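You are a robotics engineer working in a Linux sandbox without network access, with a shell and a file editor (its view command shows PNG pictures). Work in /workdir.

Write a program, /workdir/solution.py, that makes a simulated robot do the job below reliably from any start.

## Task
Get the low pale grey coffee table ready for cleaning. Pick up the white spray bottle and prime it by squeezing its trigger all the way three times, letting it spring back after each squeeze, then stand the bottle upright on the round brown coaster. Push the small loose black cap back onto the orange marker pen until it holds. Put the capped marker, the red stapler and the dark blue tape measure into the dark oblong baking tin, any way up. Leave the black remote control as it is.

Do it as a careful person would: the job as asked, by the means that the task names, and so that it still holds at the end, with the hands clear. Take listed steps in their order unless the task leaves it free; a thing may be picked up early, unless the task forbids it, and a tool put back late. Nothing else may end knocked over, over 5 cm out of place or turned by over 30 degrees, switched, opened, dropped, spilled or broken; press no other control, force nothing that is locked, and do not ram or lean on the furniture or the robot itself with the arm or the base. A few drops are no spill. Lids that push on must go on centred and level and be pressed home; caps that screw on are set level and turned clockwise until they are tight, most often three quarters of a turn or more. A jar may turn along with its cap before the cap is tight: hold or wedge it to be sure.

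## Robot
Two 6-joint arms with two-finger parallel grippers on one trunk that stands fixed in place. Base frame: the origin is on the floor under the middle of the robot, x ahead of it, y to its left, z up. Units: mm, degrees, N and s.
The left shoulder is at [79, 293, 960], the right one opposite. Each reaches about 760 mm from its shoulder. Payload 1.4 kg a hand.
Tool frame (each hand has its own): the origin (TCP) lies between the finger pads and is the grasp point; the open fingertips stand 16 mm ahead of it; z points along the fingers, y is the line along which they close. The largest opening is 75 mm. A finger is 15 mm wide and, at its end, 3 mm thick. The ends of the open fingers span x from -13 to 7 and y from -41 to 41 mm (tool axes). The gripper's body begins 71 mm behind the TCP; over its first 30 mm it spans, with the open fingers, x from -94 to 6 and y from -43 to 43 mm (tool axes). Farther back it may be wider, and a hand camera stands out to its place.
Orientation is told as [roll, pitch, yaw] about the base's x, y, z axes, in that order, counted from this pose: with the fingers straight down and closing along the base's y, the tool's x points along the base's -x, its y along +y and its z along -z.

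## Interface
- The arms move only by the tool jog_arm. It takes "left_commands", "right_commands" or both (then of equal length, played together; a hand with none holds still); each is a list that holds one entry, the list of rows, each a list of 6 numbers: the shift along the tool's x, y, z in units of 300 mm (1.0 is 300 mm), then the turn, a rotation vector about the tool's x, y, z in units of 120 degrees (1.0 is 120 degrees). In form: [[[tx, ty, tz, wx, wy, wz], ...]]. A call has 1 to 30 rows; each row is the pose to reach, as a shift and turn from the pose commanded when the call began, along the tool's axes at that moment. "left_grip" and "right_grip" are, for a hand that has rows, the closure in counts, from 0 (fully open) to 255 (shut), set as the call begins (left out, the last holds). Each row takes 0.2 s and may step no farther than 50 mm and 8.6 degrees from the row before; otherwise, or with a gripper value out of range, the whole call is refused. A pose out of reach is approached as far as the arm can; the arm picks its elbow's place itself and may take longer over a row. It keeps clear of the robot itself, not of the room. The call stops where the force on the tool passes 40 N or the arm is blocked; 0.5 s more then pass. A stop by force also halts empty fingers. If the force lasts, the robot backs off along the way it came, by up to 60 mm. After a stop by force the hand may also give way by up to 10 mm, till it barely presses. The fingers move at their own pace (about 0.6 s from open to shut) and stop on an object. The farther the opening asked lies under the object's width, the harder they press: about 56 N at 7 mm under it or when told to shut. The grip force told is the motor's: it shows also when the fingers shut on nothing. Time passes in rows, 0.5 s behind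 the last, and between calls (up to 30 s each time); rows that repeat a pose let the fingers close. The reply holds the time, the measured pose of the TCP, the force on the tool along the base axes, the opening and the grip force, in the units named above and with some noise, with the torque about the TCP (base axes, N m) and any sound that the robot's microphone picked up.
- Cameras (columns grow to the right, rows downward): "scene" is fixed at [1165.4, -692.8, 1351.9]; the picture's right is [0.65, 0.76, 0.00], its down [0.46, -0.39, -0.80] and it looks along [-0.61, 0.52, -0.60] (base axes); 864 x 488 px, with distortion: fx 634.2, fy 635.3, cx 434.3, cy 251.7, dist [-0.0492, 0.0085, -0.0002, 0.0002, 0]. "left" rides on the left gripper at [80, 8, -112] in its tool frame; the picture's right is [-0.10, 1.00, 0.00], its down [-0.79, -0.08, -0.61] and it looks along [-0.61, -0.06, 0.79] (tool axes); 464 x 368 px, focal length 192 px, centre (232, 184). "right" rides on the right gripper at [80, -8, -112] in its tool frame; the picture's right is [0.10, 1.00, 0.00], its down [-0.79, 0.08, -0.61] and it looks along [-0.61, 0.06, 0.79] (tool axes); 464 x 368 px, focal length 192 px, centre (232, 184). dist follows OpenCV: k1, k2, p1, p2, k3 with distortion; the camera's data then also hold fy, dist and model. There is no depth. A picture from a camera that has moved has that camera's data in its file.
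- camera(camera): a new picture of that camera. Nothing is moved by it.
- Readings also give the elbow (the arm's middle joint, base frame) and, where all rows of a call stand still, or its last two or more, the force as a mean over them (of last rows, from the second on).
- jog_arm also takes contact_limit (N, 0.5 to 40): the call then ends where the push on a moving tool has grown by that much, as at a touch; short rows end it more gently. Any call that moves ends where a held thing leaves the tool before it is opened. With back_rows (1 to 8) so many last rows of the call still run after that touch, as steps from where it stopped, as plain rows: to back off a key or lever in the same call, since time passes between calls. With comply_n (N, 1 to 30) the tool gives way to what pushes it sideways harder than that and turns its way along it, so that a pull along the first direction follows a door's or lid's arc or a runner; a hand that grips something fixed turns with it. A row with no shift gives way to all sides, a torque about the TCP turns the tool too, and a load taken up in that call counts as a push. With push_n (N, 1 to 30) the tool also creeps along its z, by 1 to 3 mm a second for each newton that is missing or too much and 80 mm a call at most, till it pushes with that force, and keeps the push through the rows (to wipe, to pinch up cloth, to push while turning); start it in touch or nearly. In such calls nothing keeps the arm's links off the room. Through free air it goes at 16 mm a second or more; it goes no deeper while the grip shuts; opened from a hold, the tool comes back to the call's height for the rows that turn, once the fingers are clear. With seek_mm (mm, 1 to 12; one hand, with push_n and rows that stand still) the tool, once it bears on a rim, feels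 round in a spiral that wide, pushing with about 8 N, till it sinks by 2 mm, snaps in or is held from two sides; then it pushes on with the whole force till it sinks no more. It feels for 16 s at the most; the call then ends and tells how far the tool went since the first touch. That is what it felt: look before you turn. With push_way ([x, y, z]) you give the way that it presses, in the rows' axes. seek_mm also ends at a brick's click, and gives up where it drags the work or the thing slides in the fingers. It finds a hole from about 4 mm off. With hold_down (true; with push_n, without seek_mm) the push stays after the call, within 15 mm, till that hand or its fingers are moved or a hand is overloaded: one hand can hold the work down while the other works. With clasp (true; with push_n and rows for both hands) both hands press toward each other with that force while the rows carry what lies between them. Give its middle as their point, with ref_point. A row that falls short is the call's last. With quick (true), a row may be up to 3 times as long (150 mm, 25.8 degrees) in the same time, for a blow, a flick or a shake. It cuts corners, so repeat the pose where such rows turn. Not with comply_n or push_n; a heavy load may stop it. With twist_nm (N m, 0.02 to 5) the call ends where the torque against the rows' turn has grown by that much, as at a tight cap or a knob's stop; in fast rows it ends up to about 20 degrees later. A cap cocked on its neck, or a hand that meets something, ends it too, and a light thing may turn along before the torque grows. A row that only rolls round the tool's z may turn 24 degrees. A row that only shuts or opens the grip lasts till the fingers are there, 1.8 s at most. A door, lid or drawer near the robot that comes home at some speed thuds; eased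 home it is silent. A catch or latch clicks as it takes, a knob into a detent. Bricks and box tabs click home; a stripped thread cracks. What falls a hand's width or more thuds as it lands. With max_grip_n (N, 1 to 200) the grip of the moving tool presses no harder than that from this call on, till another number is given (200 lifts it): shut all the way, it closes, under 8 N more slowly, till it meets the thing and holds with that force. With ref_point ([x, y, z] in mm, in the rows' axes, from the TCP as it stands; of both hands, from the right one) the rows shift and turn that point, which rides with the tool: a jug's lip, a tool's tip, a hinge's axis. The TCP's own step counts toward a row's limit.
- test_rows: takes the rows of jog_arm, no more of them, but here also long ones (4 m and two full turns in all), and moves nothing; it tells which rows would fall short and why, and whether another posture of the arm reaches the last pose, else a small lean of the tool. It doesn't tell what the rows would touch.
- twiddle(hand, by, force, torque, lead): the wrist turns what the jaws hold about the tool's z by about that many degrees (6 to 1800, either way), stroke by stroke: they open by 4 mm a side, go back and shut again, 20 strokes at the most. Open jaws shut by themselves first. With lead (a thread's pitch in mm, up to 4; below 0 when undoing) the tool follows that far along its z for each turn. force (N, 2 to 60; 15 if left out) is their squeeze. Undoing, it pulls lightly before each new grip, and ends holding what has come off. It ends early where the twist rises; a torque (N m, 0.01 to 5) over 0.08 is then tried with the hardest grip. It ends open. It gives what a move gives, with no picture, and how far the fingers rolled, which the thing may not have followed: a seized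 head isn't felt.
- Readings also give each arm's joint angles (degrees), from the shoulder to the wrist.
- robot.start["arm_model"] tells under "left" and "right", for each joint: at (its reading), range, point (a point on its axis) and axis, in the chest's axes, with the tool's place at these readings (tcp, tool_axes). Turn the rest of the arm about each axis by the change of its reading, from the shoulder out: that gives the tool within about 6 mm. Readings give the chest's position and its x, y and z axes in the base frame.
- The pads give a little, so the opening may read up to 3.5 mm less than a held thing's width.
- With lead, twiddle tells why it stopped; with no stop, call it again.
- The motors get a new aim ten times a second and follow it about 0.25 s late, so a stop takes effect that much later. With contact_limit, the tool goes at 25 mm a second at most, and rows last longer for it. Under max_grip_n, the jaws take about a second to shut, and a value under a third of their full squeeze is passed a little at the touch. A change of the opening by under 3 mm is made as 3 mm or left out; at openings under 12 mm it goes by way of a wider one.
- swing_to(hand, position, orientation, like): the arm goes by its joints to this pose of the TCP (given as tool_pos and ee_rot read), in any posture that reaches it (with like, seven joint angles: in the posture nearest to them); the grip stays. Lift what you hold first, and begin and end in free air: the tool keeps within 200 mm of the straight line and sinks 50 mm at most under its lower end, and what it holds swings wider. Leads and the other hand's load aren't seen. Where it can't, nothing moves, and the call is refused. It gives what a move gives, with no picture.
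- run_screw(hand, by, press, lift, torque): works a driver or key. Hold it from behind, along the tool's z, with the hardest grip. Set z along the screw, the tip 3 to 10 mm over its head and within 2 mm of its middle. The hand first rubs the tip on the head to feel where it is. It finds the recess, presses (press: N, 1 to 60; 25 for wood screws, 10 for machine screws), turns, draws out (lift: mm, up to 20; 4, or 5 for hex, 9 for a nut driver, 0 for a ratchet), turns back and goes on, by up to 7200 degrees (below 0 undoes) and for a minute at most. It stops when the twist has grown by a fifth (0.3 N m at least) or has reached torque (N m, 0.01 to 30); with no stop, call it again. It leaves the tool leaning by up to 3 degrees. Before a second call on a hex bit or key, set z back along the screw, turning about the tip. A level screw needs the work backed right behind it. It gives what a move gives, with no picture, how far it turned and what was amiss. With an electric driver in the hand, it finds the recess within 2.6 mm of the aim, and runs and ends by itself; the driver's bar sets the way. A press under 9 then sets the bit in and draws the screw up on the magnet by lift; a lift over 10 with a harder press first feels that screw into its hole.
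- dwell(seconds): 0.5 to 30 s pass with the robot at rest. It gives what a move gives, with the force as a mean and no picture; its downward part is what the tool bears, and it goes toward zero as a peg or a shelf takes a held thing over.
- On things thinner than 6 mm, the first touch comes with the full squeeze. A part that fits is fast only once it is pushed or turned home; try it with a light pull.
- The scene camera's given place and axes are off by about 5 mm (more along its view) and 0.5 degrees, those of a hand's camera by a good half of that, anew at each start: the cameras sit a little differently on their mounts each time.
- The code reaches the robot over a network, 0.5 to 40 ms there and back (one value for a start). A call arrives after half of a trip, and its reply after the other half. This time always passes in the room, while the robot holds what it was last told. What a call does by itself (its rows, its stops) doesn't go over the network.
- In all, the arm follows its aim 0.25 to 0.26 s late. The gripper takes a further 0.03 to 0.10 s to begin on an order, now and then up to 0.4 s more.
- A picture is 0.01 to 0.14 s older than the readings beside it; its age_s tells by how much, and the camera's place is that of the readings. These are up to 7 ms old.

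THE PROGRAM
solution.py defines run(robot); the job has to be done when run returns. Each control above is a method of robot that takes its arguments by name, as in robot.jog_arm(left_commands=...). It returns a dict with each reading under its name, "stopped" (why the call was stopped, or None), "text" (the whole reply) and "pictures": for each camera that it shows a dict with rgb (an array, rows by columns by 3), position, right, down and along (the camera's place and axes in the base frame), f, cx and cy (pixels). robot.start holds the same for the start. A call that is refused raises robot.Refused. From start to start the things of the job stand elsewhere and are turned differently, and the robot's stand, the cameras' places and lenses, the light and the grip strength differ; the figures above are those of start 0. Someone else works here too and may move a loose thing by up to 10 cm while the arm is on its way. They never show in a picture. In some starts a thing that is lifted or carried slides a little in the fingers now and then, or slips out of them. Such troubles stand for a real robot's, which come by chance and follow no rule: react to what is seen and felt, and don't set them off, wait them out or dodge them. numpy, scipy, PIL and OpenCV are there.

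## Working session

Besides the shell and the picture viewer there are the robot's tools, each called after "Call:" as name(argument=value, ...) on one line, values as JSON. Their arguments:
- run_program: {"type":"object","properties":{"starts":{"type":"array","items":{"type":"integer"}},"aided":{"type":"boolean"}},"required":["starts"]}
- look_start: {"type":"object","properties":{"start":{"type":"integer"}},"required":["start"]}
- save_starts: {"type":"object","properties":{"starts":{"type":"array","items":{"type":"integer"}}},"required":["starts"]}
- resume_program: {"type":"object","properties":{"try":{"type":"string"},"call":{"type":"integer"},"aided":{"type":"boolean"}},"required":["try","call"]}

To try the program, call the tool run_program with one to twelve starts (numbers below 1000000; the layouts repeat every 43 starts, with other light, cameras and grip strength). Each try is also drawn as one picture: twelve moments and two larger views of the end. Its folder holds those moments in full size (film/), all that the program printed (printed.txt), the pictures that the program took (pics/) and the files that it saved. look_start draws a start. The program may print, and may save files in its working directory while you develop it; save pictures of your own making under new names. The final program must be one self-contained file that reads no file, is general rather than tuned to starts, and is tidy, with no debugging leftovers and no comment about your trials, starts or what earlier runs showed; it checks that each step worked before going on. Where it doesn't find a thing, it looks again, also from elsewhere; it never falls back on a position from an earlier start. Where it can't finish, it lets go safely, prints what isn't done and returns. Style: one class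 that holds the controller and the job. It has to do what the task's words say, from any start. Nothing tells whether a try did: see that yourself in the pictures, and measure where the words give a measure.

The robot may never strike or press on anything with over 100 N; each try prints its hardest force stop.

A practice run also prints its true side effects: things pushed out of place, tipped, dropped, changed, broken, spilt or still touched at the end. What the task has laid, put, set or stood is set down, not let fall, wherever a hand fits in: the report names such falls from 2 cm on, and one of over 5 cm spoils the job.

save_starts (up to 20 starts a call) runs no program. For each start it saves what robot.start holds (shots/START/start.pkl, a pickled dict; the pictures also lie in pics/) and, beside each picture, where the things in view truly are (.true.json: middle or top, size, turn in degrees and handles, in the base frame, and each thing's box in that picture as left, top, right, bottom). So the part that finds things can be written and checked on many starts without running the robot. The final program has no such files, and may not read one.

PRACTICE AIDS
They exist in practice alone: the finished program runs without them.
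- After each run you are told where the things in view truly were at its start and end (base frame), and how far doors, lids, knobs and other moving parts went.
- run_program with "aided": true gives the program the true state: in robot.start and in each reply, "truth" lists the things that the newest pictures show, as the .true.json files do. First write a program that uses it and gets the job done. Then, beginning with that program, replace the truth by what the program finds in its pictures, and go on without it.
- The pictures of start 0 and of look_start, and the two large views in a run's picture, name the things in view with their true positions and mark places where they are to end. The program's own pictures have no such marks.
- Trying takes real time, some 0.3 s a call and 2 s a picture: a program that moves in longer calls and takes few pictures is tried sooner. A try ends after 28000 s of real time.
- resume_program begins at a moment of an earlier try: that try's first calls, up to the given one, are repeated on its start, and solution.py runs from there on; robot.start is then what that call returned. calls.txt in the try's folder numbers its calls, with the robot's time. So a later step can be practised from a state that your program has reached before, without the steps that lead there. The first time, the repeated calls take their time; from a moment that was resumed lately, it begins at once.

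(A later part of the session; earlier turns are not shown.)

```bash
cd /workdir && ls && cp -r src src_056 && cat src/g_handling*
```

```text
__pycache__
anchor.py
batch.py
build.py
calib0.py
colstat.py
cov1.py
crop.py
d1.txt
d2.txt
dev.py
devtools.py
drive.txt
drv.py
drv2.py
dry2.txt
e1.py
e10.py
e2.py
e3.py
e4.py
e5.py
e6.py
e7.py
e8.py
e9.py
ed.py
edg.py
ends.py
ends2.py
errfit.py
errmodel.py
fing.py
fing2.py
fric.py
fric2.py
grip0.py
grip1.py
hooks.py
kin0.py
lg.sh
lib0.py
look1.py
mont.py
off.py
ord.txt
ovs.py
perpic.py
pics
rect.py
runs
sfm.py
shapefit.py
shapes0.py
sheet.py
shots
sol_028.py
solution.py
src
src_026
src_027
src_028
src_030
src_036
src_039
src_041
src_047
src_050
start0
stiff0.py
t_865.py
t_865b.py
t_865c.py
t_886.py
t_886b.py
t_886c.py
t_a.py
t_carry.py
t_cov.py
t_d1.py
t_d2.py
t_d54.py
t_dbg.py
t_dbg2.py
t_dig.py
t_fall.py
t_far.py
t_flat.py
t_gain.py
t_gap.py
t_job.py
t_job2.py
t_lost.py
t_lu.py
t_lu2.py
t_lu3.py
t_m2.py
t_m3.py
t_m4.py
t_mate.py
t_nib.py
t_nib2.py
t_nib3.py
t_ord.py
t_piv.py
t_prep.py
t_rake.py
t_s3.py
t_scene.py
t_sq.py
t_tin.py
t_tip.py
t_tr.py
t_x.py
tab.py
tab2.py
v
x1.py
x10.py
x11.py
x2.py
x3.py
x4.py
x5.py
x6.py
x7.py
x8.py
x9.py
zoom.py
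    # Planning. A purpose is a function that tells what it costs to do a step with
    # a hand and a grip, after checking so many ways of doing it against the
    # obstacles (with 0, by reach alone). What can't be done costs infinitely much.

    def rest(self, name):
        """The way a thing rests on the table, or did when it was taken."""
        if name not in self.things:
            return 0
        holder = self.things[name].holder
        return self.arms[holder].rest if holder else way_of_resting(name, self.pose(name))

    def reach(self, hand, poses):
        """What it costs an arm to work at each of some poses, and to draw back or rise from it."""
        poses = np.reshape(poses, (-1, 4, 4))
        postures = [self.readings_for(hand, near)
                    for near in (poses, poses @ shift(z=-STAND_OFF), shift(z=25) @ poses)]
        strains = sum(strain(hand, joints) for joints in postures)
        return 0.7 * strains + self.distrust(hand, *postures)

    def distrust(self, hand, *postures):
        """A cost for work that takes an arm near postures in which it had a mishap."""
        ways = [np.nan_to_num(np.min([travel(near, joints) for near in postures], axis=0))
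                for joints in self.arms[hand].mishaps]
        return sum(2 * np.exp(-(way / 130) ** 2) + 4 * np.exp(-(way / 40) ** 2) for way in ways)

    def crowding(self, hand, pose, opening, obstacles, load=(), rise=0):
        """What it costs to work at a pose as near to the obstacles as it is. The hand
        also has to draw back from there, and to rise by some way with its load."""
        stops = [(pose, load), *((pose @ shift(z=-STAND_OFF * share), ()) for share in (1, 0.5)),
                 *((shift(z=height) @ pose, load) for height in range(rise, 10, -40))]
        room = np.inf
        for near, carried in stops:
            joints = self.solve(hand, near, 2)
            if joints is None:
                return np.inf
            room = min(room, self.room(hand, joints, opening, obstacles, carried, 16),
                       gap(arm_shape(link_poses(hand, joints), opening)[1:], TRUNK, 24) - 8)
            if room <= 0:
                return np.inf
        tin = placed(self.pose("tin"), SHAPES["tin"]) if "tin" in self.things else []
        camera_in_tin = gap(placed(pose, ARM[6][3:]), tin, 5) < 5
        return 4 * ramp(room, 16, 0) ** 2 + 6 * camera_in_tin

    def taker(self, name, rest, purpose, *without):
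        """A function that finds the best way (cost, hand, grip) to take a thing at a pose."""
        obstacles, known = self.obstacles(name, *SIDE, *without), {}

        def serves(hand, grip, most):
            key = hand, grip.pose.tobytes(), most
            if key not in known:
                known[key] = purpose(hand, grip, most)
            return known[key]

        def best(pose, most=400):
            def judge(hand, grip):
                straight = np.allclose(grip.pose, grip.entry)
                swept = [] if straight else self.solids(name, inverse(grip.pose))
                cost = self.crowding(hand, pose @ grip.entry, grip.opening, obstacles, swept)
                if cost == np.inf:
                    return cost
                return cost + serves(hand, grip, 20) - serves(hand, grip, 0)

            options = [(cost + grip.cost + serves(hand, grip, 0), hand, grip)
                       for hand, arm in self.arms.items() if arm.held in (None, name)
                       for cost, grip in zip(self.reach(hand, pose @ entries), grips(name, rest))
                       if cost < np.inf and (grip.firm or purpose is any_grip)]
            return cheapest(options, judge, most)

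        entries = np.reshape([grip.entry for grip in grips(name, rest)], (-1, 4, 4))
        return best

    def lays(self, hand, grip, name, costs, poses, most, base=None):
        """The cheapest of some poses to lay a thing at: the cost and the pose."""
        costs = costs + self.reach(hand, poses @ grip.pose)
        obstacles = most and self.obstacles(name, *SIDE, base if base == "coaster" else name)
        load = most and self.solids(name, inverse(grip.pose))
        return cheapest(zip(costs, poses), lambda pose: self.crowding(
            hand, pose @ grip.pose, grip.width + RELEASE, obstacles, load, DESCENTS[base][0]),
            most, most // 5 + 1)[:2]

    def best_take(self, name, purpose, *without):
        """The best way (cost, hand, grip) to take a thing where it is, with some others gone."""
        return self.taker(name, self.rest(name), purpose, *without)(self.pose(name))

    def spots(self, name, rest, kept_free=()):
        """Poses on the table where a thing has room."""
        others = self.obstacles(name, *SIDE) + list(kept_free)
        if "tin" in self.things:
            others += placed(self.pose("tin"), SHAPES["tin"])
        grid = box(np.arange(200, 720, 25), np.arange(-480, 481, 25), (0,))
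        grid = grid[self.outlying(grid[:, :2]) < 10]
        yaws = [0] if (name, rest) == ("cap", 0) else range(0, 360, 20)
        poses = [shift(*place) @ turn(Z, yaw) @ RESTS[name][rest] for place in grid for yaw in yaws]
        poses = [poses[i] for i in self.random.permutation(len(poses))[:3000]]
        free = [pose for pose in poses if gap(self.solids(name, pose), others, 25) >= 25]
        return np.reshape(free, (-1, 4, 4))

    def relayer(self, name, purpose):
        """A function that finds the cost and the pose of laying a thing on the
        table so that a hand can then take it for a purpose."""
        here, rest = self.pose(name), self.rest(name)
        taker, spots = self.taker(name, rest, purpose), self.spots(name, rest)
        costs = np.array([taker(pose, 0)[0] + apart(pose, here)[0] / 200 for pose in spots])
        costs, spots = costs[costs < np.inf], spots[costs < np.inf]
        retake = functools.cache(lambda i: taker(spots[i], 20)[0])

        def best(hand, grip, most):
            def judge(i, pose):
                return retake(i) + self.lays(hand, grip, name, 0, pose[None], 1)[0]

            options = zip(costs + self.reach(hand, spots @ grip.pose), itertools.count(), spots)
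            cost, _, pose = cheapest(options, judge, 5 * most, most // 5 + 1)
            return cost, pose

        return best

    # Taking and laying down.

    def hold(self, hand):
        """The grip that a hand has on its load."""
        arm = self.arms[hand]
        return Grip(inverse(self.things[arm.held].pose), None, arm.width, 0, 0, True)

    def are_near(self, name, other):
        return apart(self.pose(name), self.pose(other))[0] < 250

    def confirm(self, camera, name):
        """Looks at a thing; raises unless it and its neighbours are about where they were."""
        before = {other: self.pose(other) for other, thing in self.things.items() if not thing.lost}
        unseen = {name, *before} - self.look(camera)
        if any(self.things[other].lost or self.are_near(name, other) for other in unseen):
            self.look("scene")
        for other, pose in {name: self.pose(name), **before}.items():
            distance, angle = apart(pose, self.pose(other))
            near = self.are_near(name, other)
            missing = f"the {other} was not where it had been"
            matters = other == name or (near and self.troubles.count(missing) < 2)
            if self.things[other].lost and matters:
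                if other == name and missing in self.troubles:
                    self.lose(name)
                raise RuntimeError(missing)
            if (distance > 25 and near) or (other == name and angle > 15):
                self.wait(2.5)
                self.look(camera)
                raise RuntimeError(f"the {other} has been moved")

    def check_way(self, hand, pose, opening, *without):
        """Raises if something has got in the way of a tool at a pose."""
        joints = self.solve(hand, pose, 3)
        if joints is None or self.room(hand, joints, opening, self.obstacles(hand, *without),
                                       self.load(hand), 16) < -2.5:
            raise RuntimeError("the hand has no room")

    def check_load(self, hand):
        """Looks how a thing now sits in a hand; it may have slid or pivoted a long way."""
        name = self.arms[hand].held
        self.loosen(name)
        views = [self.picture(camera) for camera in ("scene", hand)]
        if not any([name in self.study(view) for view in views]):
            sights = [self.sight(view, name) for view in views]
            pads = fingers(self.opening(hand) - 8)
            guesses = [held for slide in (0, 10, 20) for held in
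                       shift(z=slide) @ turn(Y, range(-90, 91, 9)) @ self.things[name].pose
                       if not slide or gap(self.solids(name, held), pads, 1) < 0]
            votes = [support(name, self.tool(hand) @ held, in_hand(held), sights)
                     for held in guesses]
            held = guesses[np.argmax(votes)]
            LOG('pivot', name, round(max(votes),2), apart(held, self.things[name].pose))  #DEV
            if max(votes) > 0.15:
                self.register(name, held, in_hand(held), hand)
                for view in views:
                    self.study(view)
        for view in views: SHOW(self, view)  #DEV

    def grasp(self, name, hand, grip):
        """Closes a hand on a thing, after looking at it twice on the way in."""
        arm = self.arms[hand]
        self.make_way(OTHER[hand], self.solve(hand, self.pose(name) @ grip.entry))
        self.set_grip(hand, grip.opening)
        self.move(hand, self.pose(name) @ grip.entry @ shift(z=-STAND_OFF))
        self.loosen(name)
        for back, pace, within in ((38, 12, 3), (18, 8, 1.8)):
            self.confirm(hand, name)
            self.check_way(hand, self.pose(name) @ grip.entry, grip.opening, name)
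            self.glide(hand, self.pose(name) @ grip.entry @ shift(z=-back), pace, within)
        self.line(hand, self.pose(name) @ grip.entry, 5)
        held = inverse(self.tool(hand)) @ self.pose(name) @ grip.entry @ inverse(grip.pose)
        LOG('take', name, hand, 'off', to_twist(held @ grip.pose), 'grip', to_twist(grip.pose).round())  #DEV
        if apart(held, inverse(grip.pose))[0] > 7:
            raise self.mishap(hand, f"the fingers didn't get round the {name}")
        self.things[name].handled = True
        self.set_grip(hand, 0)
        LOG('width', self.opening(hand), grip.width, self.reply[hand+'_grip_force'])  #DEV
        if abs(self.opening(hand) + 1 - grip.width) > 5:
            self.set_grip(hand, grip.opening)
            self.lose(name)
            raise self.mishap(hand, f"the fingers missed the {name}")
        held = shift(y=-(held @ grip.pose)[1, 3]) @ held
        arm.held, arm.width = name, self.opening(hand)
        arm.rest = way_of_resting(name, self.pose(name))
        self.register(name, held, in_hand(held), hand)

    def take(self, name, hand, grip):
        """Lifts a thing a little. One that slides far in the fingers is set down again."""
        self.grasp(name, hand, grip)
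        self.glide(hand, shift(z=25) @ self.tool(hand), 8, 10)
        if name not in self.look(hand) and name != "cap":
            before = self.hold(hand).pose
            self.check_load(hand)
            if apart(before, self.hold(hand).pose)[0] > 12:
                self.sink(hand)
                raise RuntimeError(f"the {name} slid in the fingers")

    def lay(self, hand, target, base=None):
        """Sets a held thing down at a pose, given in the axes of a base if there is one."""
        arm, name = self.arms[hand], self.arms[hand].held

        def above(height):
            frame = self.pose(base) if base else np.eye(4)
            return shift(z=height) @ frame @ target @ inverse(self.things[name].pose)

        self.make_way(OTHER[hand], self.solve(hand, above(0)))
        self.move(hand, above(DESCENTS[base][0]))
        before = above(0)
        self.check_load(hand)
        if base and self.things[base].lost:
            self.look("scene")
        # A base that is found in its place time after time merely doesn't show from here.
        moved = f"the {base or name} has moved"
        missing = base and self.things[base].lost and self.troubles.count(moved) < 4
        if missing or apart(before, above(0))[0] > 25:
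            raise RuntimeError(moved)
        self.check_way(hand, above(0), arm.width + RELEASE, base if base == "coaster" else name)
        self.glide(hand, above(DESCENTS[base][1]), 10, 3)
        self.line(hand, above(-4), 4)
        LOG('lay', name, hand, 'off', to_twist(inverse(above(0)) @ self.tool(hand)))  #DEV
        if self.tool(hand)[2, 3] > above(18)[2, 3]:
            raise self.mishap(hand, f"the {name} met something on its way down")
        self.release(hand)

    def sink(self, hand):
        """Lowers a held thing straight to the table, and lets go."""
        height = lowest(self.solids(self.arms[hand].held)) - TABLE
        self.line(hand, shift(z=-height - 3) @ self.tool(hand), 5)
        self.release(hand)

    def release(self, hand):
        self.relax(hand)
        self.let_go(hand, 6)
        self.set_grip(hand, self.arms[hand].width + RELEASE)
        self.glide(hand, self.tool(hand) @ shift(z=-STAND_OFF), 12)

    def put_aside(self, hand, kept_free=()):
        """Lays a held thing on a free place of the table, well within reach."""
        arm = self.arms[hand]
        spots = self.spots(arm.held, arm.rest, kept_free)
        costs = np.linalg.norm(spots[:, :2, 3] - MIDDLE, axis=1) / 80
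        cost, pose = self.lays(hand, self.hold(hand), arm.held, costs, spots, 100)
        if cost == np.inf:
            raise RuntimeError(f"no free place for the {arm.held}")
        self.lay(hand, pose)

    def clear_beside(self, name):
        """Moves aside one of the job's loose things that keeps the hands from another.

        If none does, a cap may still be raked in.
        """
        for other in ("pen", "cap", "marker", "stapler", "tape"):
            if other != name and other in self.things and not self.things[other].holder:
                cost, hand, grip = self.best_take(name, any_grip, other)
                cost, *choice = self.best_take(other, any_grip) if cost < np.inf else (cost,)
                if cost < np.inf:
                    joints = self.readings_for(hand, self.pose(name) @ grip.entry)
                    kept_free = arm_shape(self.links(hand, joints), 75)
                    self.take(other, *choice)
                    return self.put_aside(choice[0], kept_free)
        if name != "cap":
            raise RuntimeError(f"no way to get hold of the {name}")
        return self.rake_cap()

    def relay(self, name, purpose):
        """Shifts a thing on the table: to where it can be taken for a purpose, or else nearer."""
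        relayer, hand = self.relayer(name, purpose), self.things[name].holder
        if not hand:
            cost, hand, grip = self.best_take(name, lambda *way: relayer(*way)[0])
            if cost == np.inf:
                cost, hand, grip = self.best_take(name, any_grip)
            if cost == np.inf:
                busy = any(arm.held for arm in self.arms.values())
                return self.empty_hands() if busy else self.clear_beside(name)
            self.take(name, hand, grip)
        cost, pose = relayer(hand, self.hold(hand), 60)
        LOG('relay', name, round(cost,2))  #DEV
        if cost < np.inf:
            self.lay(hand, pose)
        else:
            self.put_aside(hand)
        self.look(hand)

    def ready(self, name, purpose):
        """Sees to it that a hand can take a thing for a purpose; returns the hand and the grip."""
        for shifts_left in (3, 2, 1, 0):
            if not self.things[name].holder:
                cost, *choice = self.best_take(name, purpose)
                LOG('ready', name, round(cost,2))  #DEV
                if cost < np.inf:
                    return choice
            if shifts_left:
                self.relay(name, purpose)
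        raise RuntimeError(f"no good way to hold the {name}")

    def empty_hands(self):
        """Lays whatever the hands hold on the table."""
        for hand, arm in self.arms.items():
            if arm.held:
                self.put_aside(hand)

    def sink_loads(self):
        """The last resort to get the hands empty."""
        for hand, arm in self.arms.items():
            if arm.held:
                self.sink(hand)

    def serves(self, name, purpose):
        """Whether a thing is held in a way that serves a purpose well enough."""
        holder = self.things[name].holder
        return holder and purpose(holder, self.hold(holder), 60) < 8

    def fetch(self, name, purpose):
        """Gets a thing into a hand in a way that serves a purpose; returns the hand."""
        if not self.serves(name, purpose):
            self.take(name, *self.ready(name, purpose))
        return self.things[name].holder
```

```bash
cd /workdir && cat src/cc_grips* && cat src/f_motion*
```

```text
# A grip has a tool's pose in a thing's axes, as it holds and as it comes in. If
# it comes in askew, the closing fingers turn the thing. One that isn't firm only
# serves to bring a thing nearer. For each way that a thing rests, PADS tells
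# where the pads go (x, y, height), the hand's headings, the width and a cost.

Grip = namedtuple("Grip", "pose entry width opening cost firm")
ALONG, ROUND = (0, 180), range(0, 360, 15)
PADS = {
    ("bottle", 0): [((x, 0, 254 - x / 7), ALONG, 25, abs(x) / 30) for x in (-14, 0, 14)]
    + [((2, 0, z), ROUND, 29.5, 1.5) for z in (187, 194)],
    ("stapler", 0): [((x, 0, 44 - x / 7), ALONG, 35.5, abs(x) / 40) for x in (-25, 0, 25)],
    ("tape", 0): [((x, 0, z), ALONG, 31, abs(x) / 25 + (z - 44) / 15)
                  for x, z in ((0, 44), (-14, 44), (14, 44), (0, 55))],
    ("pen", 0): [((x, 0, 7), ALONG, 13.6, abs(x) / 100) for x in (-46, -35, -22, -10, 20)],
    ("marker", 0): [((x, 0, 7), ALONG, 13.6, abs(x) / 100) for x in (-40, -20, 0, 20)],
    ("cap", 0): [((0, 0, 25), ROUND, 14, 0), ((0, 0, 29), ROUND, 14, 1.5)],
    ("cap", 1): [((0, 0, 7), ALONG, 14, 0)],
}
# A stapler on its side is taken at the hinge, where the fingers can't work it.
for _rest, _side in ((1, -1), (2, 1)):
    PADS["bottle", _rest] = [((2, 190 * _side, 29), (90, 270), 29.5, 0)]
    PADS["stapler", _rest] = [((59, 23 * _side, 20), ALONG, 47.5, 0)]
    PADS["tape", _rest] = [((0, 33.6 * _side, height), ALONG, 66.5, 0) for height in (20, 28)]
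    PADS["tape", _rest] += [((-1.2, 33.6 * _side, 24), (90, 270), 69.5, 5)]
YAWS = turn(Z, range(0, 360, 10))
TILTS = (-30, -20, -10, 0, 10, 20, 30, 39, 46, 52, 57, 62, 68, 76, 85)
# The ways to come in: how far askew, how far leaning to a side, the spare
# opening, and how far the fingers stay short. The crooked ones are for long reaches.
ENTRIES = [(0, 0, 28, 0), (0, 0, 18, 0), (0, 0, 11, 0), (0, 0, 24, 9)]
CROOKED = {"bottle": [(18, 0, 36, 0)],
           "stapler": [(15, 0, 33, 0), (30, 0, 40, 0), (42, 0, 40, 6), (0, 26, 40, 6),
                       (0, 38, 40, 6), (14, 32, 40, 6), (28, 26, 40, 6)],
           "tape": [(15, 0, 33, 0), (30, 0, 44, 6), (0, 26, 40, 6), (0, 38, 40, 6)],
           "pen": [(20, 0, 38, 0), (40, 0, 50, 0), (58, 0, 61, 0)],
           "marker": [(20, 0, 38, 0)],
           "cap": [(0, 0, 24, 12.5)]}


def lowest(shape):
    return min(part.points[:, 2].min() for part in shape)


def hand_shape(pose, opening):
    return placed(pose, ARM[6] + fingers(opening))


@functools.cache
def grips(name, rest):
    """The grips on a thing that rests in a given way."""
    resting, found = RESTS[name][rest], []
    thing = placed(resting, SHAPES[name])
    entries = ENTRIES + sorted({
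        entry for askew, lean, spare, short in CROOKED[name] if rest == 0
        for entry in itertools.product((askew, -askew), (lean, -lean), [spare], [short])})
    for (x, y, height), yaws, width, cost in PADS[name, rest]:
        for yaw, tilt, (askew, lean, spare, short) in itertools.product(yaws, TILTS, entries):
            if short and height < 20:
                continue
            pose = aimed((x, y, TABLE + height + abs(lean) / 13), yaw, tilt)
            pose = spun(pose, lean, turn(Z, yaw)[:3, 0]) @ shift(z=-short)
            pose[2, 3] += max(0, TABLE + 1.5 - lowest(placed(pose, FINGER)))
            entry, opening = spun(pose, askew), min(width + spare, 75)
            hands = [hand_shape(entry @ shift(z=-back), opening) for back in (0, 25)]
            hands.append(hand_shape(pose, width + 8 + abs(lean) / 2))
            if (lowest(hands[0][:4]) > TABLE + 6 and lowest(hands[0]) > TABLE + 1
                    and all(gap(hand, thing, 2) > 1.5 for hand in hands)):
                awkward = ((tilt / 60) ** 2 + max(0, 28 - spare) / 14
                           + (abs(askew) + abs(lean)) / 10 + short / 4)
                found.append(Grip(inverse(resting) @ pose, inverse(resting) @ entry, width, opening,
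                                  cost + awkward, not lean and abs(askew) < 25 and short < 10))
    return found


# The hand that works the trigger comes from either side, with its camera up.

PINCHES = [aimed((-13, 0, 208), yaw, tilt, 180) @ shift(z=-4)
           for yaw in (90, -90) for tilt in (75, 88)]
SQUEEZED = 51  # the opening with the trigger home, at the most
PINCH_FORCE = 35  # N

# As a rake the pen slants down with either end, and passes over the origin.

RAKES = [turn(Y, pitch + dip) @ shift(z=-touch) @ turn(Z, spin)
         for pitch, touch in ((90, 24), (270, -42))
         for dip in (4, 10, 16, 22) for spin in range(0, 360, 15)]
RAKES = [shift(z=3 - lowest(placed(pose, SHAPES["pen"]))) @ pose for pose in RAKES]
RAKE_GAP = 14  # between pen and cap as a stroke begins

# Where the things go in the tin (x, y, yaw), so that all three have room.

SLOTS = {"marker": (-24, -24, 0), "stapler": (-24, 13, 0), "tape": (78, 0, 90)}


@functools.cache
def berths(name, rest, corner):
    """The costs and poses of a thing in the tin's axes: in its slot, for one mirror
    image of the slots, or with none, anywhere in it, and the deeper the better."""
    x, y, yaw = SLOTS[name]
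    if corner:
        places = [(abs(nudge) / 20, x * corner[0], (y + nudge) * corner[1], 2)
                  for nudge in (0, 7, -7)]
        yaws, tilts = (yaw, yaw + 180), itertools.product((0, 10, -10, 20, -20), (0, 7, -7))
    else:
        places = [(abs(abs(place[0]) - abs(x)) / 30 + place[2] / 8, *place)
                  for place in box(range(-84, 85, 12), (-20, -10, 0, 10, 20), (2, 17, 28, 39))]
        angles = (20, -20, 45, -45, 65, -65, 90, -90) if name == "tape" and rest else (20, -20)
        yaws = 0, 90, 180, 270
        tilts = [(0, 0), *((lean, 0) for lean in angles), *((0, dip) for dip in angles)]
    found = []
    for yaw, (lean, dip) in itertools.product(yaws, tilts):
        pose = turn(Z, yaw) @ turn(X, lean) @ turn(Y, dip) @ RESTS[name][rest]
        points = np.vstack([part.points for part in placed(pose, SHAPES[name])])
        low, high = points.min(axis=0), points.max(axis=0)
        pose = shift(*-(low + high)[:2] / 2, -low[2]) @ pose
        askew = abs(lean) / 15 + abs(dip) / 7 if corner else abs(lean + dip) / 60
        found += [(cost + askew, shift(*place) @ pose)
                  for cost, *place in places if place[2] + (high - low)[2] / 2 < 62]
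    found = [(cost, pose) for cost, pose in found
             if gap(placed(pose, SHAPES[name]), TIN_WALLS, 1) > 0]
    return (np.array([cost for cost, _ in found]),
            np.reshape([pose for _, pose in found], (-1, 4, 4)))


    # Moving the arms.

    def readings_for(self, hand, poses):
        """The joint readings at which a tool is truly at one or many poses."""
        return joints_for(hand, inverse(self.trunk()) @ poses) - self.bias(hand)

    def solve(self, hand, pose, excess=0):
        """The joint readings for a pose; None if it is out of reach."""
        joints = self.readings_for(hand, pose)
        in_range = (LOWEST - excess <= joints) & (joints <= HIGHEST + excess)
        return joints if in_range.all() else None

    def solids(self, name, pose=None):
        pose = self.pose(name) if pose is None else pose
        return placed(pose, TIN_WALLS if name == "tin" else SHAPES[name])

    def obstacles(self, *without):
        """The trunk, and the arms and things but for those named and what they hold."""
        parts = list(TRUNK)
        for hand in SIDE.keys() - without:
            parts += arm_shape(self.links(hand), self.opening(hand))
        for name, thing in self.things.items():
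            if name not in without and thing.holder not in without:
                parts += self.solids(name)
        for name, pose in self.packed.items():
            parts += self.solids(name, self.pose("tin") @ pose)
        return parts

    def load(self, hand):
        """The parts that a hand carries, in its own axes."""
        return [part for name, thing in self.things.items() if thing.holder == hand
                for part in self.solids(name, thing.pose)]

    def room(self, hand, joints, opening, obstacles, load=(), credit=8):
        """How far an arm and its load stay from the obstacles and the table.

        Fingers and load may go down to the table; they count as higher by a credit.
        """
        links = self.links(hand, joints)
        arm, load = arm_shape(links, opening)[1:], placed(links[6], load)
        heights = np.array([part.points[:, 2].min() - TABLE for part in arm + load])
        heights[len(arm) - 6:] += credit
        return min(gap(arm + load, obstacles), heights.min())

    def leeway(self, aims):
        """How far apart the robot's controller takes the arms to be at commanded joints."""
        shapes = {hand: arm_shape(link_poses(hand, aims[hand] if hand in aims else self.aim(hand)),
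                                  self.opening(hand)) for hand in SIDE}
        return min(gap(*shapes.values()), *(gap(shapes[hand][1:], TRUNK) for hand in aims))

    def mishap(self, hand, what, joints=None):
        """Returns the error for a mishap, and has later plans avoid the arm's posture."""
        self.arms[hand].mishaps.append(self.joints(hand) if joints is None else joints)
        return RuntimeError(what)

    def aim(self, hand):
        return joints_for(hand, self.arms[hand].command)

    def send(self, commands, **options):
        """Plays lists of commanded poses, one for each moving hand; returns any stop."""
        rows = {}
        for hand, poses in commands.items():
            back = inverse(self.arms[hand].command)
            twists = np.array([to_twist(back @ pose) for pose in poses])
            rows[hand + "_commands"] = [np.c_[twists[:, 3:] / 300, twists[:, :3] / 120].tolist()]
        if max(np.abs(row).max() for row in rows.values()) > 0.03:
            verdict = self.robot.test_rows(**rows)["text"]
            if "would fall short" in verdict:
                LOG(verdict[:600])  #DEV
                raise self.mishap(hand, "the arm can't follow its path",
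                                  joints_for(hand, poses[-1]))
        self.note(self.robot.jog_arm(**rows, **options))
        stopped = self.reply["stopped"] or ("out of reach" in self.reply["text"] and "out of reach")
        for hand, arm in self.arms.items():
            if stopped:  # A stop voids the commanded poses of both arms.
                arm.command, arm.adrift = tool_reading(self.reply, hand), True
            elif hand in commands:
                arm.command = commands[hand][-1]
        if stopped: LOG('STOP', stopped, [l for l in self.reply['text'].split('\n') if 'reach' in l])  #DEV
        self.check_holds()
        return stopped

    def drive(self, hand, path, pace, **options):
        """Takes an arm along a path of joint readings, pace mm a row; returns any stop.

        The command leads the path by the joints' friction, by the load and by
        the sag that was left after the last move.
        """
        arm, aims, middle = self.arms[hand], [], 0 * Z
        if arm.held:
            middle = carry(self.things[arm.held].pose, 80 * Z * (arm.held == "bottle"))
        for before, joints in zip(path, path[1:]):
            arm.way = np.where(abs(joints - before) > 0.08, np.sign(joints - before), arm.way)
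            links = self.links(hand, joints)
            weight = WEIGHTS.get(arm.held, 0) * Z
            bearing = yielding(links, carry(links[6], middle), weight)
            aims.append(joints + arm.sag + bearing + friction(links) * arm.way)
        poses = paced([arm.command] + [tool_at(hand, aim) for aim in aims], pace)
        poses.append(poses[-1])
        turned = sum(angle for _, angle in map(apart, poses, poses[1:]))
        for chunk in np.array_split(poses, int(max(len(poses) / 30.5, turned / 130)) + 1):
            stopped = self.send({hand: chunk}, **options)
            if stopped:
                arm.way = np.zeros(6)
                return stopped
        print(json.dumps([hand,arm.held,*[x.tolist() for x in (path[0],path[-1],aims[-1],self.joints(hand),arm.way,yielding(links, carry(links[6], middle), Z))],self.reply['t']]),file=open('drive.txt','a'))  #DEV
        arm.sag = np.clip(arm.sag + 0.65 * (path[-1] - self.joints(hand)), -MOST_SAG, MOST_SAG)
        arm.adrift = arm.adrift or travel(path[-1], self.joints(hand)) > 70
        return None

    def line(self, hand, goal, pace=20, **options):
        """Takes a tool straight to a pose; returns any stop."""
        path = [self.solve(hand, pose, 3) for pose in between(self.tool(hand), goal, 10)]
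        if any(joints is None for joints in path):
            raise self.mishap(hand, "a pose is out of reach")
        return self.drive(hand, [self.joints(hand)] + path, pace, **options)

    def glide(self, hand, goal, pace=20, within=np.inf):
        """Takes a tool straight through free air, and corrects it till it is near enough."""
        allowed = within + WEIGHTS.get(self.arms[hand].held, 0)
        for _ in range(4):
            stopped = self.line(hand, goal, pace)
            distance, angle = apart(self.tool(hand), goal)
            LOG('glide', hand, round(distance,1), round(angle,1))  #DEV
            if stopped or distance > allowed + 12 or (distance < within and angle < within / 2):
                break
        if stopped or distance > allowed + 6:
            raise self.mishap(hand, "the arm met something")

    def relax(self, hand):
        """Commands an arm to where it is, so that it neither bears nor presses."""
        arm = self.arms[hand]
        arm.sag = arm.way = np.zeros(6)
        self.send({hand: paced([arm.command, tool_at(hand, self.joints(hand))], 15)[-30:]})

    def route(self, hand, goal, margin, level):
        """A path of joint readings that keeps a margin from everything, or None.

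        Near its ends the path may be as close to things as the ends are. A level
        path keeps the load upright, and close over the table where it can.
        """
        start, obstacles, load = self.joints(hand), self.obstacles(hand), self.load(hand)

        def room(joints):
            return min(self.room(hand, joints, self.opening(hand), obstacles, load),
                       self.leeway({hand: joints}) + 15)

        ends = [(joints, room(joints)) for joints in (start, goal)]

        def spare(joints):
            return -1 if joints is None else room(joints) - min(
                margin, *(free - 4 + margin / 160 * travel(end, joints) for end, free in ends))

        def leg(i, j):
            if level:
                return [self.solve(hand, pose, 2) for pose in between(tools[i], tools[j], 12)]
            return np.linspace(stops[i], stops[j], int(travel(stops[i], stops[j]) / 12) + 2)[1:]

        def is_free(postures):
            checked, free = postures[0], 0
            for joints in postures:
                if joints is None or travel(checked, joints) > free:
                    checked, free = joints, spare(joints)
                    if free < 0:
                        return False
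            return True

        stops = [start, goal]
        stops += [stop for stop in self.waypoints(hand, goal, level) if spare(stop) > 0]
        tools = self.links(hand, np.array(stops))[6]
        heights = np.zeros(len(stops))
        if level:
            heights = (tools @ self.things["bottle"].pose)[:, 2, 3] - TABLE
        queue, paths = [(0, 0, 0)], {}
        while queue and 1 not in paths:
            cost, before, i = heapq.heappop(queue)
            if i in paths or (i and not is_free(leg(before, i))):
                continue
            paths[i] = [*paths[before], *leg(before, i)] if i else [start]
            for j, stop in enumerate(stops):
                height = (heights[i] + heights[j]) / 2
                length = travel(stops[i], stop) * max(1, height / CARRY_HEIGHTS[0])
                detour = length + travel(stop, goal) - travel(stops[i], goal)
                heapq.heappush(queue, (cost + detour + 25 * (j != 1), i, j))
        return paths.get(1)

    def waypoints(self, hand, goal, level):
        """Joint readings that a path to a goal might go by; None for those out of reach."""
        start = self.joints(hand)
        poses = [pose for tool in self.links(hand, np.array([start, goal]))[6]
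                 for way in (40, 90, 160) for pose in (shift(z=way) @ tool, tool @ shift(z=-way))]
        for centre in [start, goal, (start + goal) / 2, parked(hand)] * 9:
            joints = np.clip(centre + self.random.normal([0, -15, 5, 0, 0, 0], 18), LOWEST, HIGHEST)
            poses.append(self.links(hand, joints)[6])
        if level:
            grip = self.hold(hand).pose
            poses = [shift(*bottle[:2, 3], TABLE + height) @ turn(Z, heading(bottle[:2, 0])) @ grip
                     for bottle in poses @ inverse(grip) for height in CARRY_HEIGHTS]
        return [self.solve(hand, pose) for pose in poses]

    def move(self, hand, goal):
        """Takes an arm through free air to a pose, or to given joint readings."""
        arm = self.arms[hand]
        goal = self.solve(hand, goal, 2) if goal.ndim == 2 else goal
        if goal is None:
            raise RuntimeError("a pose is out of reach")
        if arm.adrift and self.room(hand, self.joints(hand), self.opening(hand),
                                    self.obstacles(hand), self.load(hand)) > 20:
            self.anchor(hand)
        ways = [(22, True), (14, True)] if arm.held == "bottle" else []
        ways += [(28, False), (20, False), (10, False)]
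        path = next(filter(None, (self.route(hand, goal, *way) for way in ways)), None)
        if not path:
            raise self.mishap(hand, "no free path", goal)
        if self.drive(hand, path, 28 if arm.held else 42):
            raise RuntimeError("the arm met something")

    def anchor(self, hand):
        """Makes the robot's commanded pose, vague after a stop, the one on record."""
        arm, reading = self.arms[hand], tool_reading(self.reply, hand)
        if apart(arm.command, reading)[0] > 35 + 15 * WEIGHTS.get(arm.held, 0):
            arm.command, arm.sag = reading, np.zeros(6)
        rotation = Rotation.from_matrix((arm.command @ FINGERS_DOWN)[:3, :3])
        angles = rotation.as_euler("xyz", degrees=True)
        try:
            self.note(self.robot.swing_to(
                hand=hand, position=arm.command[:3, 3].tolist(), orientation=angles.tolist(),
                like=list(self.reply[hand + "_joint angles"])))
            arm.adrift = False
        except self.robot.Refused as refusal:
            LOG('anchor refused', refusal)  #DEV
            arm.adrift = True

    def park(self, hand):
        if travel(self.joints(hand), parked(hand)) > 60:
            self.move(hand, parked(hand))

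    def outlying(self, places):
        """How far places (x, y) are outside the field where things may be laid."""
        return np.maximum((places @ self.field[:, :2].T + self.field[:, 2]).max(axis=1), 0)

    def make_way(self, hand, goal, margin=60):
        """Takes an arm, with any load over the table, out of the other's way to a goal."""
        if not self.arms[hand].held or goal is None:
            return self.park(hand)
        other, tool, load = OTHER[hand], self.tool(hand), self.load(hand)
        obstacles = self.obstacles(hand)
        swept = [part for joints in np.linspace(self.joints(other), goal, 4)
                 for part in arm_shape(self.links(other, joints), 75)]
        places = box(range(280, 560, 40), range(-480, 481, 40), TABLE + np.array([110, 190, 290]))
        poses = np.array([shift(*place - tool[:3, 3]) @ spun(tool, spin)
                          for place in places for spin in (-60, -30, 0, 30, 60)])
        postures = self.readings_for(hand, poses)
        costs = strain(hand, postures) + self.outlying(poses[:, :2, 3]) / 30

        def judge(joints):
            links = self.links(hand, joints)
            free = (gap(arm_shape(links, 14) + placed(links[6], load), swept, margin) >= margin
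                    and self.room(hand, joints, 14, obstacles, load) > 35)
            return 0 if free else np.inf

        options = [(cost + travel(self.joints(hand), joints) / 300, joints)
                   for cost, joints in zip(costs, postures) if cost < np.inf]
        cost, joints = cheapest(options, judge, 1000, 1)[:2]
        return self.move(hand, joints if cost < np.inf else parked(hand))

    def set_grip(self, hand, opening, force=200):
        counts = int(np.clip(round(255 * (1 - opening / 75)), 0, 255))
        self.send({hand: [self.arms[hand].command] * 2}, max_grip_n=force,
                  **{hand + "_grip": counts})

    def wait(self, seconds):
        self.note(self.robot.dwell(seconds=seconds))
        self.check_holds()

    def check_holds(self):
        """Raises if a thing has left the fingers; it is then sought under the hand."""
        for hand, arm in self.arms.items():
            if arm.held and self.opening(hand) < arm.width - 5:
                name = arm.held
                self.let_go(hand, 60)
                self.lose(name)
                raise RuntimeError(f"the {name} slipped from the fingers")

    def let_go(self, hand, doubt):
        """Notes that what a hand held now rests on the table."""
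        arm = self.arms[hand]
        pose = settled(arm.held, self.pose(arm.held))
        if arm.held == "bottle" and np.linalg.norm((pose - self.pose("coaster"))[:2, 3]) < 30:
            pose = shift(z=6) @ pose
        self.register(arm.held, pose, on_table(arm.held, pose, doubt, doubt))
        arm.held, arm.sag = None, np.zeros(6)

    # Looking.

    def picture(self, camera):
        return make_view(camera, self.robot.camera(camera=camera)["pictures"][camera])

    def look(self, camera):
        """Takes a picture and returns the names of the things seen in it."""
        view = self.picture(camera)
        seen = self.study(view)
        SHOW(self, view)  #DEV
        return seen

    def survey(self):
        """Looks over the table with all cameras, to find the things and the robot's errors."""
        for hand in SIDE:
            self.anchor(hand)
            self.set_grip(hand, 75)
            self.glide(hand, shift(z=max(10, 830 - self.tool(hand)[2, 3])) @ self.tool(hand), 40)
            self.park(hand)
        shots = [(self.reply, self.picture("scene"))]
        for hand, side in SIDE.items():
            for x, y, yaw, tilt, roll in SURVEY:
                self.move(hand, aimed((x, y * side, 820), yaw * side, tilt, roll * side))
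                shots.append((self.reply, self.picture(hand)))
            self.park(hand)
        SAVE('shots', shots)  #DEV
        self.interpret(shots)
        self.chart_table(shots)

    def interpret(self, shots):
        """Digests the survey's pictures in several orders and keeps the best supported
        outcome, since a false match early on spoils the matches after it."""
        (scene, *views), outcomes = shots, []
        crossed = views[len(SURVEY):] + views[:len(SURVEY)]
        for order in (shots, [scene, *crossed], [scene, *views[::-1]], [scene, *crossed[::-1]],
                      [*views[::-1], scene]):
            self.forget()
            self.digest(order)
            score = sum(min(thing.sightings, 6) + 2 for thing in self.things.values())
            LOG('outcome', score, len(self.things))  #DEV
            outcomes.append((score - len(outcomes), self.error, self.spread, self.things))
            if score >= 57:
                break
        score, self.error, self.spread, self.things = max(outcomes, key=lambda outcome: outcome[0])
        if score < 25:
            self.forget()
            raise RuntimeError("too few things show on the table")

    def chart_table(self, shots):
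        """Notes the field where things may be laid: among the things, and on bare
        table between the arms, well away from its edges."""
        now, votes = self.reply, 0
        grid = np.stack(np.meshgrid(np.arange(100, 700, 10), np.arange(-400, 400, 10),
                                    [TABLE]), axis=-1)[:, :, 0]
        for self.reply, view in shots:
            seen = carry(inverse(self.eye(view.camera)), grid)
            pixels = np.clip(project(view, seen), -10, 2000)
            clear = self.clear_view(view, "tin")
            usable = look_up(view, clear[None], 0, pixels) & (seen[..., 2] > 40)
            votes = votes + usable * (sample(view.pale, pixels) - 0.6)
        self.reply = now
        bare = grid[minimum_filter(votes, 17, mode="constant") > 0]
        SAVE('votes', votes)  #DEV
        places = [self.pose(name)[:2, 3] for name in self.things]
        self.field = ConvexHull([*bare[:, :2], *places]).equations

    def digest(self, shots):
        """Goes over the survey's pictures three times, each time from better guesses."""
        now = self.reply
        for wanted in (PLAIN_THINGS, PLAIN_THINGS, ()):
            if not wanted:
                for name in PLAIN_THINGS + FAINT_THINGS:
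                    self.elect(name, shots)
            self.spread += 0.1 * self.prior
            for name, thing in self.things.items():
                self.register(name, thing.pose, on_table(name, thing.pose, 6, 3))
            for reply, view in shots:
                self.note(reply)
                if view.camera in SIDE:
                    self.match_fingers(view)
                self.study(view, 0)
                for name in wanted:
                    if name not in self.things:
                        self.seek(view, name, np.inf)
                if not wanted: SHOW(self, view)  #DEV
            LOG('sightings', {n: t.sightings for n, t in self.things.items()})  #DEV
            if wanted:
                self.things = {name: thing for name, thing in self.things.items()
                               if thing.sightings > 1}
        self.note(now)

    def elect(self, name, shots):
        """Of the poses that single pictures suggest for a thing, takes the best supported."""
        poses, sights = [self.things.pop(name).pose] if name in self.things else [], []
        for self.reply, view in shots:
            sights.append(self.sight(view, name))
            score, pose = search(*sights[-1], name, RESTS[name][:1], 0, np.inf)
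            if score > 0.62 and all(np.max(apart(pose, known)) > 8 for known in poses):
                poses.append(pose)
        slop = np.diag([0.5, 0.5, 0.5, 2, 2, 2])
        votes = [support(name, pose, on_table(name, pose, 3.5, 2) + slop, sights) for pose in poses]
        LOG('elect', name, [(round(v,2), *p[:2,3].round(), round(heading(p[:2,0]+p[:2,2]))) for v,p in zip(votes,poses)])  #DEV
        if max(votes, default=0) > 0.2:
            pose = poses[np.argmax(votes)]
            self.register(name, pose, on_table(name, pose, 6, 3))

    def viewpoints(self, hand, name):
        """Tool poses to look for a thing from: first on its last place, then on all the table."""
        poses = [aimed((x, y * SIDE[hand], 820), yaw * SIDE[hand], tilt, roll * SIDE[hand])
                 for x, y, yaw, tilt, roll in SURVEY]
        if name in self.things:
            place = self.pose(name)[:3, 3]
            yaw = heading(place - arm_base(hand))
            near = [aimed(place, yaw + swing, tilt) @ shift(x=-50, z=-back)
                    for swing in (0, 35, -35) for back, tilt in ((170, 10), (200, 35), (330, 25))]
            near = [pose for pose in near if np.isfinite(self.reach(hand, pose)[0]) and self.room(
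                hand, self.readings_for(hand, pose), 75, self.obstacles(hand)) > 45 and (
                name != "bottle" or pose[2, 3] > TABLE + 300)]
            poses = near[::2][:3] + poses
        return poses

    def find(self, name):
        """Looks for a thing that isn't where it was, from more and more places."""
        def shows(camera):
            view = self.picture(camera)
            found = name in self.study(view) or self.seek(view, name, np.inf)
            SHOW(self, view, 'find ' + name)  #DEV
            return found

        if name in self.things:
            self.things[name].sought = True
            self.wait(1.5)
        self.withdraw()
        if shows("scene"):
            return
        place = self.pose(name)[:3, 3] if name in self.things else np.zeros(3)
        for hand in sorted(SIDE, key=lambda hand: np.linalg.norm(place - arm_base(hand))):
            if not self.arms[hand].held:
                self.set_grip(hand, 75)
                for pose in self.viewpoints(hand, name):
                    self.make_way(OTHER[hand], self.solve(hand, pose))
                    self.move(hand, pose)
                    if shows(hand):
                        return
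                self.park(hand)
                if shows("scene"):
                    return
        if name in self.things:
            self.things[name].handled = True  # It may have been knocked over.
        raise RuntimeError(f"the {name} can't be found")

    def locate(self, *names):
        """Finds those of the named things whose place isn't known."""
        for name in names:
            if name not in self.things or self.things[name].lost:
                self.find(name)
```

```bash
cd /workdir && cat src/k_job* && cat src/j_tin* && ls runs | tail -15
```

```text
    # The job.

    def withdraw(self):
        """Draws the hands back from whatever they were at."""
        if {arm.held for arm in self.arms.values()} == {"pen", "cap"}:
            aside, away = self.seating()
            if aside < 30 and away < 50:
                self.draw_cap_back(60)
        for hand, arm in sorted(self.arms.items(), key=lambda entry: entry[1].held is not None):
            tool, obstacles, load = self.tool(hand), self.obstacles(hand), self.load(hand)

            def room(pose):
                joints = self.solve(hand, pose, 3)
                return -np.inf if joints is None else min(
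                    20, self.room(hand, joints, self.opening(hand), obstacles, load))

            goal = max([shift(z=way) @ tool if arm.held else tool @ shift(z=-way)
                        for way in (0, 25, 50, 75, 100)], key=room)
            if apart(tool, goal)[0] > 1:
                arm.sag = np.zeros(6)
                self.line(hand, goal, 10)

    def look_about(self):
        """Finds out anew where things are, but for those already sought in vain."""
        self.look("scene")
        for name, thing in list(self.things.items()):
            if thing.lost and not thing.sought:
                self.find(name)

    def attempt(self, step, tries=ATTEMPTS):
        """Does a step, looking about and starting it anew after any mishap."""
        for mishaps in range(tries):
            for action in [self.withdraw, self.look_about] * (mishaps > 0) + [step]:
                try:
                    action()
                    if action is step:
                        return True
                except Exception as trouble:
                    self.troubles.append(str(trouble))
                    LOG('TROUBLE', trouble if isinstance(trouble, RuntimeError) else 'BUG ' + repr(trouble), [(f.name,f.lineno) for f in traceback.extract_tb(trouble.__traceback__)[1:]])  #DEV
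        return False

    def clear_hands(self):
        self.withdraw()
        for hand in SIDE:
            self.park(hand)

    def check_bottle(self):
        """Makes sure that the bottle still stands on the coaster."""
        self.clear_hands()
        self.look("scene")
        self.stand_bottle(ON_COASTER)

    def perform(self, step, tries):
        """Does a step; if that fails for good, it leaves the hands empty and returns False."""
        done = self.attempt(step, tries)
        if not done and not self.attempt(self.empty_hands, 4):
            self.attempt(self.sink_loads, 2)
        return done

    def run(self):
        steps = {"prime the bottle": self.prime_bottle,
                 "stand the bottle on the coaster": self.stand_bottle,
                 "cap the pen": self.cap_pen,
                 "put the marker in the tin": lambda: self.stow("marker"),
                 "put the stapler in the tin": lambda: self.stow("stapler"),
                 "put the tape measure in the tin": lambda: self.stow("tape"),
                 "leave the bottle on the coaster": self.check_bottle}
        undone = list(steps)
        if self.attempt(self.survey):
            for tries in (ATTEMPTS, ATTEMPTS // 2):
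                for title in list(undone):
                    CHECK(self, title.split()[0] + title.split()[2])  #DEV
                    if self.perform(steps[title], tries):
                        undone.remove(title)
        self.attempt(self.clear_hands)
        if self.troubles:
            print("Mishaps:", "; ".join(dict.fromkeys(self.troubles)))
        print("Not done: " + "; ".join(undone) if undone else "The job is done.")


def run(robot):
    Job(robot).run()
    # The tin.

    def packer(self, name, corner):
        """A function that finds the cost and the pose of laying a thing in the tin."""
        costs, poses = berths(name, self.rest(name), corner)
        poses, obstacles = self.pose("tin") @ poses, self.obstacles(name, *SIDE)
        free = [i for i, pose in enumerate(poses) if gap(self.solids(name, pose), obstacles, 1) > 0]
        costs, poses = costs[free], poses[free]
        return lambda hand, grip, most: self.lays(hand, grip, name, costs, poses, most, "tin")

    def packing_cost(self, name, corner):
        """What it costs to get a thing into its slot, if need be with a change of grip."""
        def purpose(*way):
            return packer(*way)[0]

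        packer, rest = self.packer(name, corner), self.rest(name)
        ways = [(grip.cost + purpose(hand, grip, 0), hand, grip) for hand in SIDE
                for grip in grips(name, rest) if grip.opening == min(grip.width + 28, 75)]
        easiest = cheapest(ways, lambda *way: purpose(*way, 20) - purpose(*way, 0), 24, 3)[0]
        if name not in self.things or easiest == np.inf:
            return easiest
        holder = self.things[name].holder
        direct = (purpose(holder, self.hold(holder), 20) if holder
                  else self.taker(name, rest, purpose)(self.pose(name), 0)[0])
        return np.clip(direct, easiest, easiest + 3)

    def choose_corner(self, name):
        """The mirror image of the slots that suits the hands; None if a thing can't go there."""
        names = [other for other in SLOTS if other not in self.packed]
        corners = list(itertools.product((1, -1), repeat=2))
        costs = np.array([[self.packing_cost(other, corner) for other in names]
                          for corner in corners])
        LOG('corners', np.round(costs,1).tolist())  #DEV
        best = np.minimum(costs, 30).sum(axis=1).argmin()
        return corners[best] if costs[best, names.index(name)] < np.inf else None

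    def is_over_tin(self, name):
        x, y = (inverse(self.pose("tin")) @ self.pose(name))[:2, 3]
        return abs(x) < 112 and abs(y) < 54

    def stow(self, name):
        if name in self.packed:
            return
        if name == "marker" and "pen" in self.things:
            raise RuntimeError("the pen has no cap on")
        self.locate("tin")
        try:
            self.locate(name)
        except RuntimeError:
            # What fell over the tin and shows nowhere else lies in it.
            if name not in self.things or not self.is_over_tin(name):
                raise
        if self.things[name].holder or not self.is_over_tin(name):
            in_vain = f"no good way to hold the {name}" in self.troubles
            corner = None if in_vain else self.choose_corner(name)
            packer = self.packer(name, corner)
            hand = self.fetch(name, lambda *way: packer(*way)[0])
            cost, pose = self.packer(name, corner)(hand, self.hold(hand), 60)
            if cost == np.inf:
                raise RuntimeError("the tin is out of reach")
            self.lay(hand, inverse(self.pose("tin")) @ pose, "tin")
            self.look(hand)
        if not self.is_over_tin(name):
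            raise RuntimeError(f"the {name} isn't in the tin")
        self.packed[name] = inverse(self.pose("tin")) @ self.pose(name)
        del self.things[name]

055_start881
055_start882
056_start883
056_start884
056_start885
056_start886
056_start887
056_start888
056_start889
056_start890
056_start891
056_start892
056_start893
056_start894
057_start886
```

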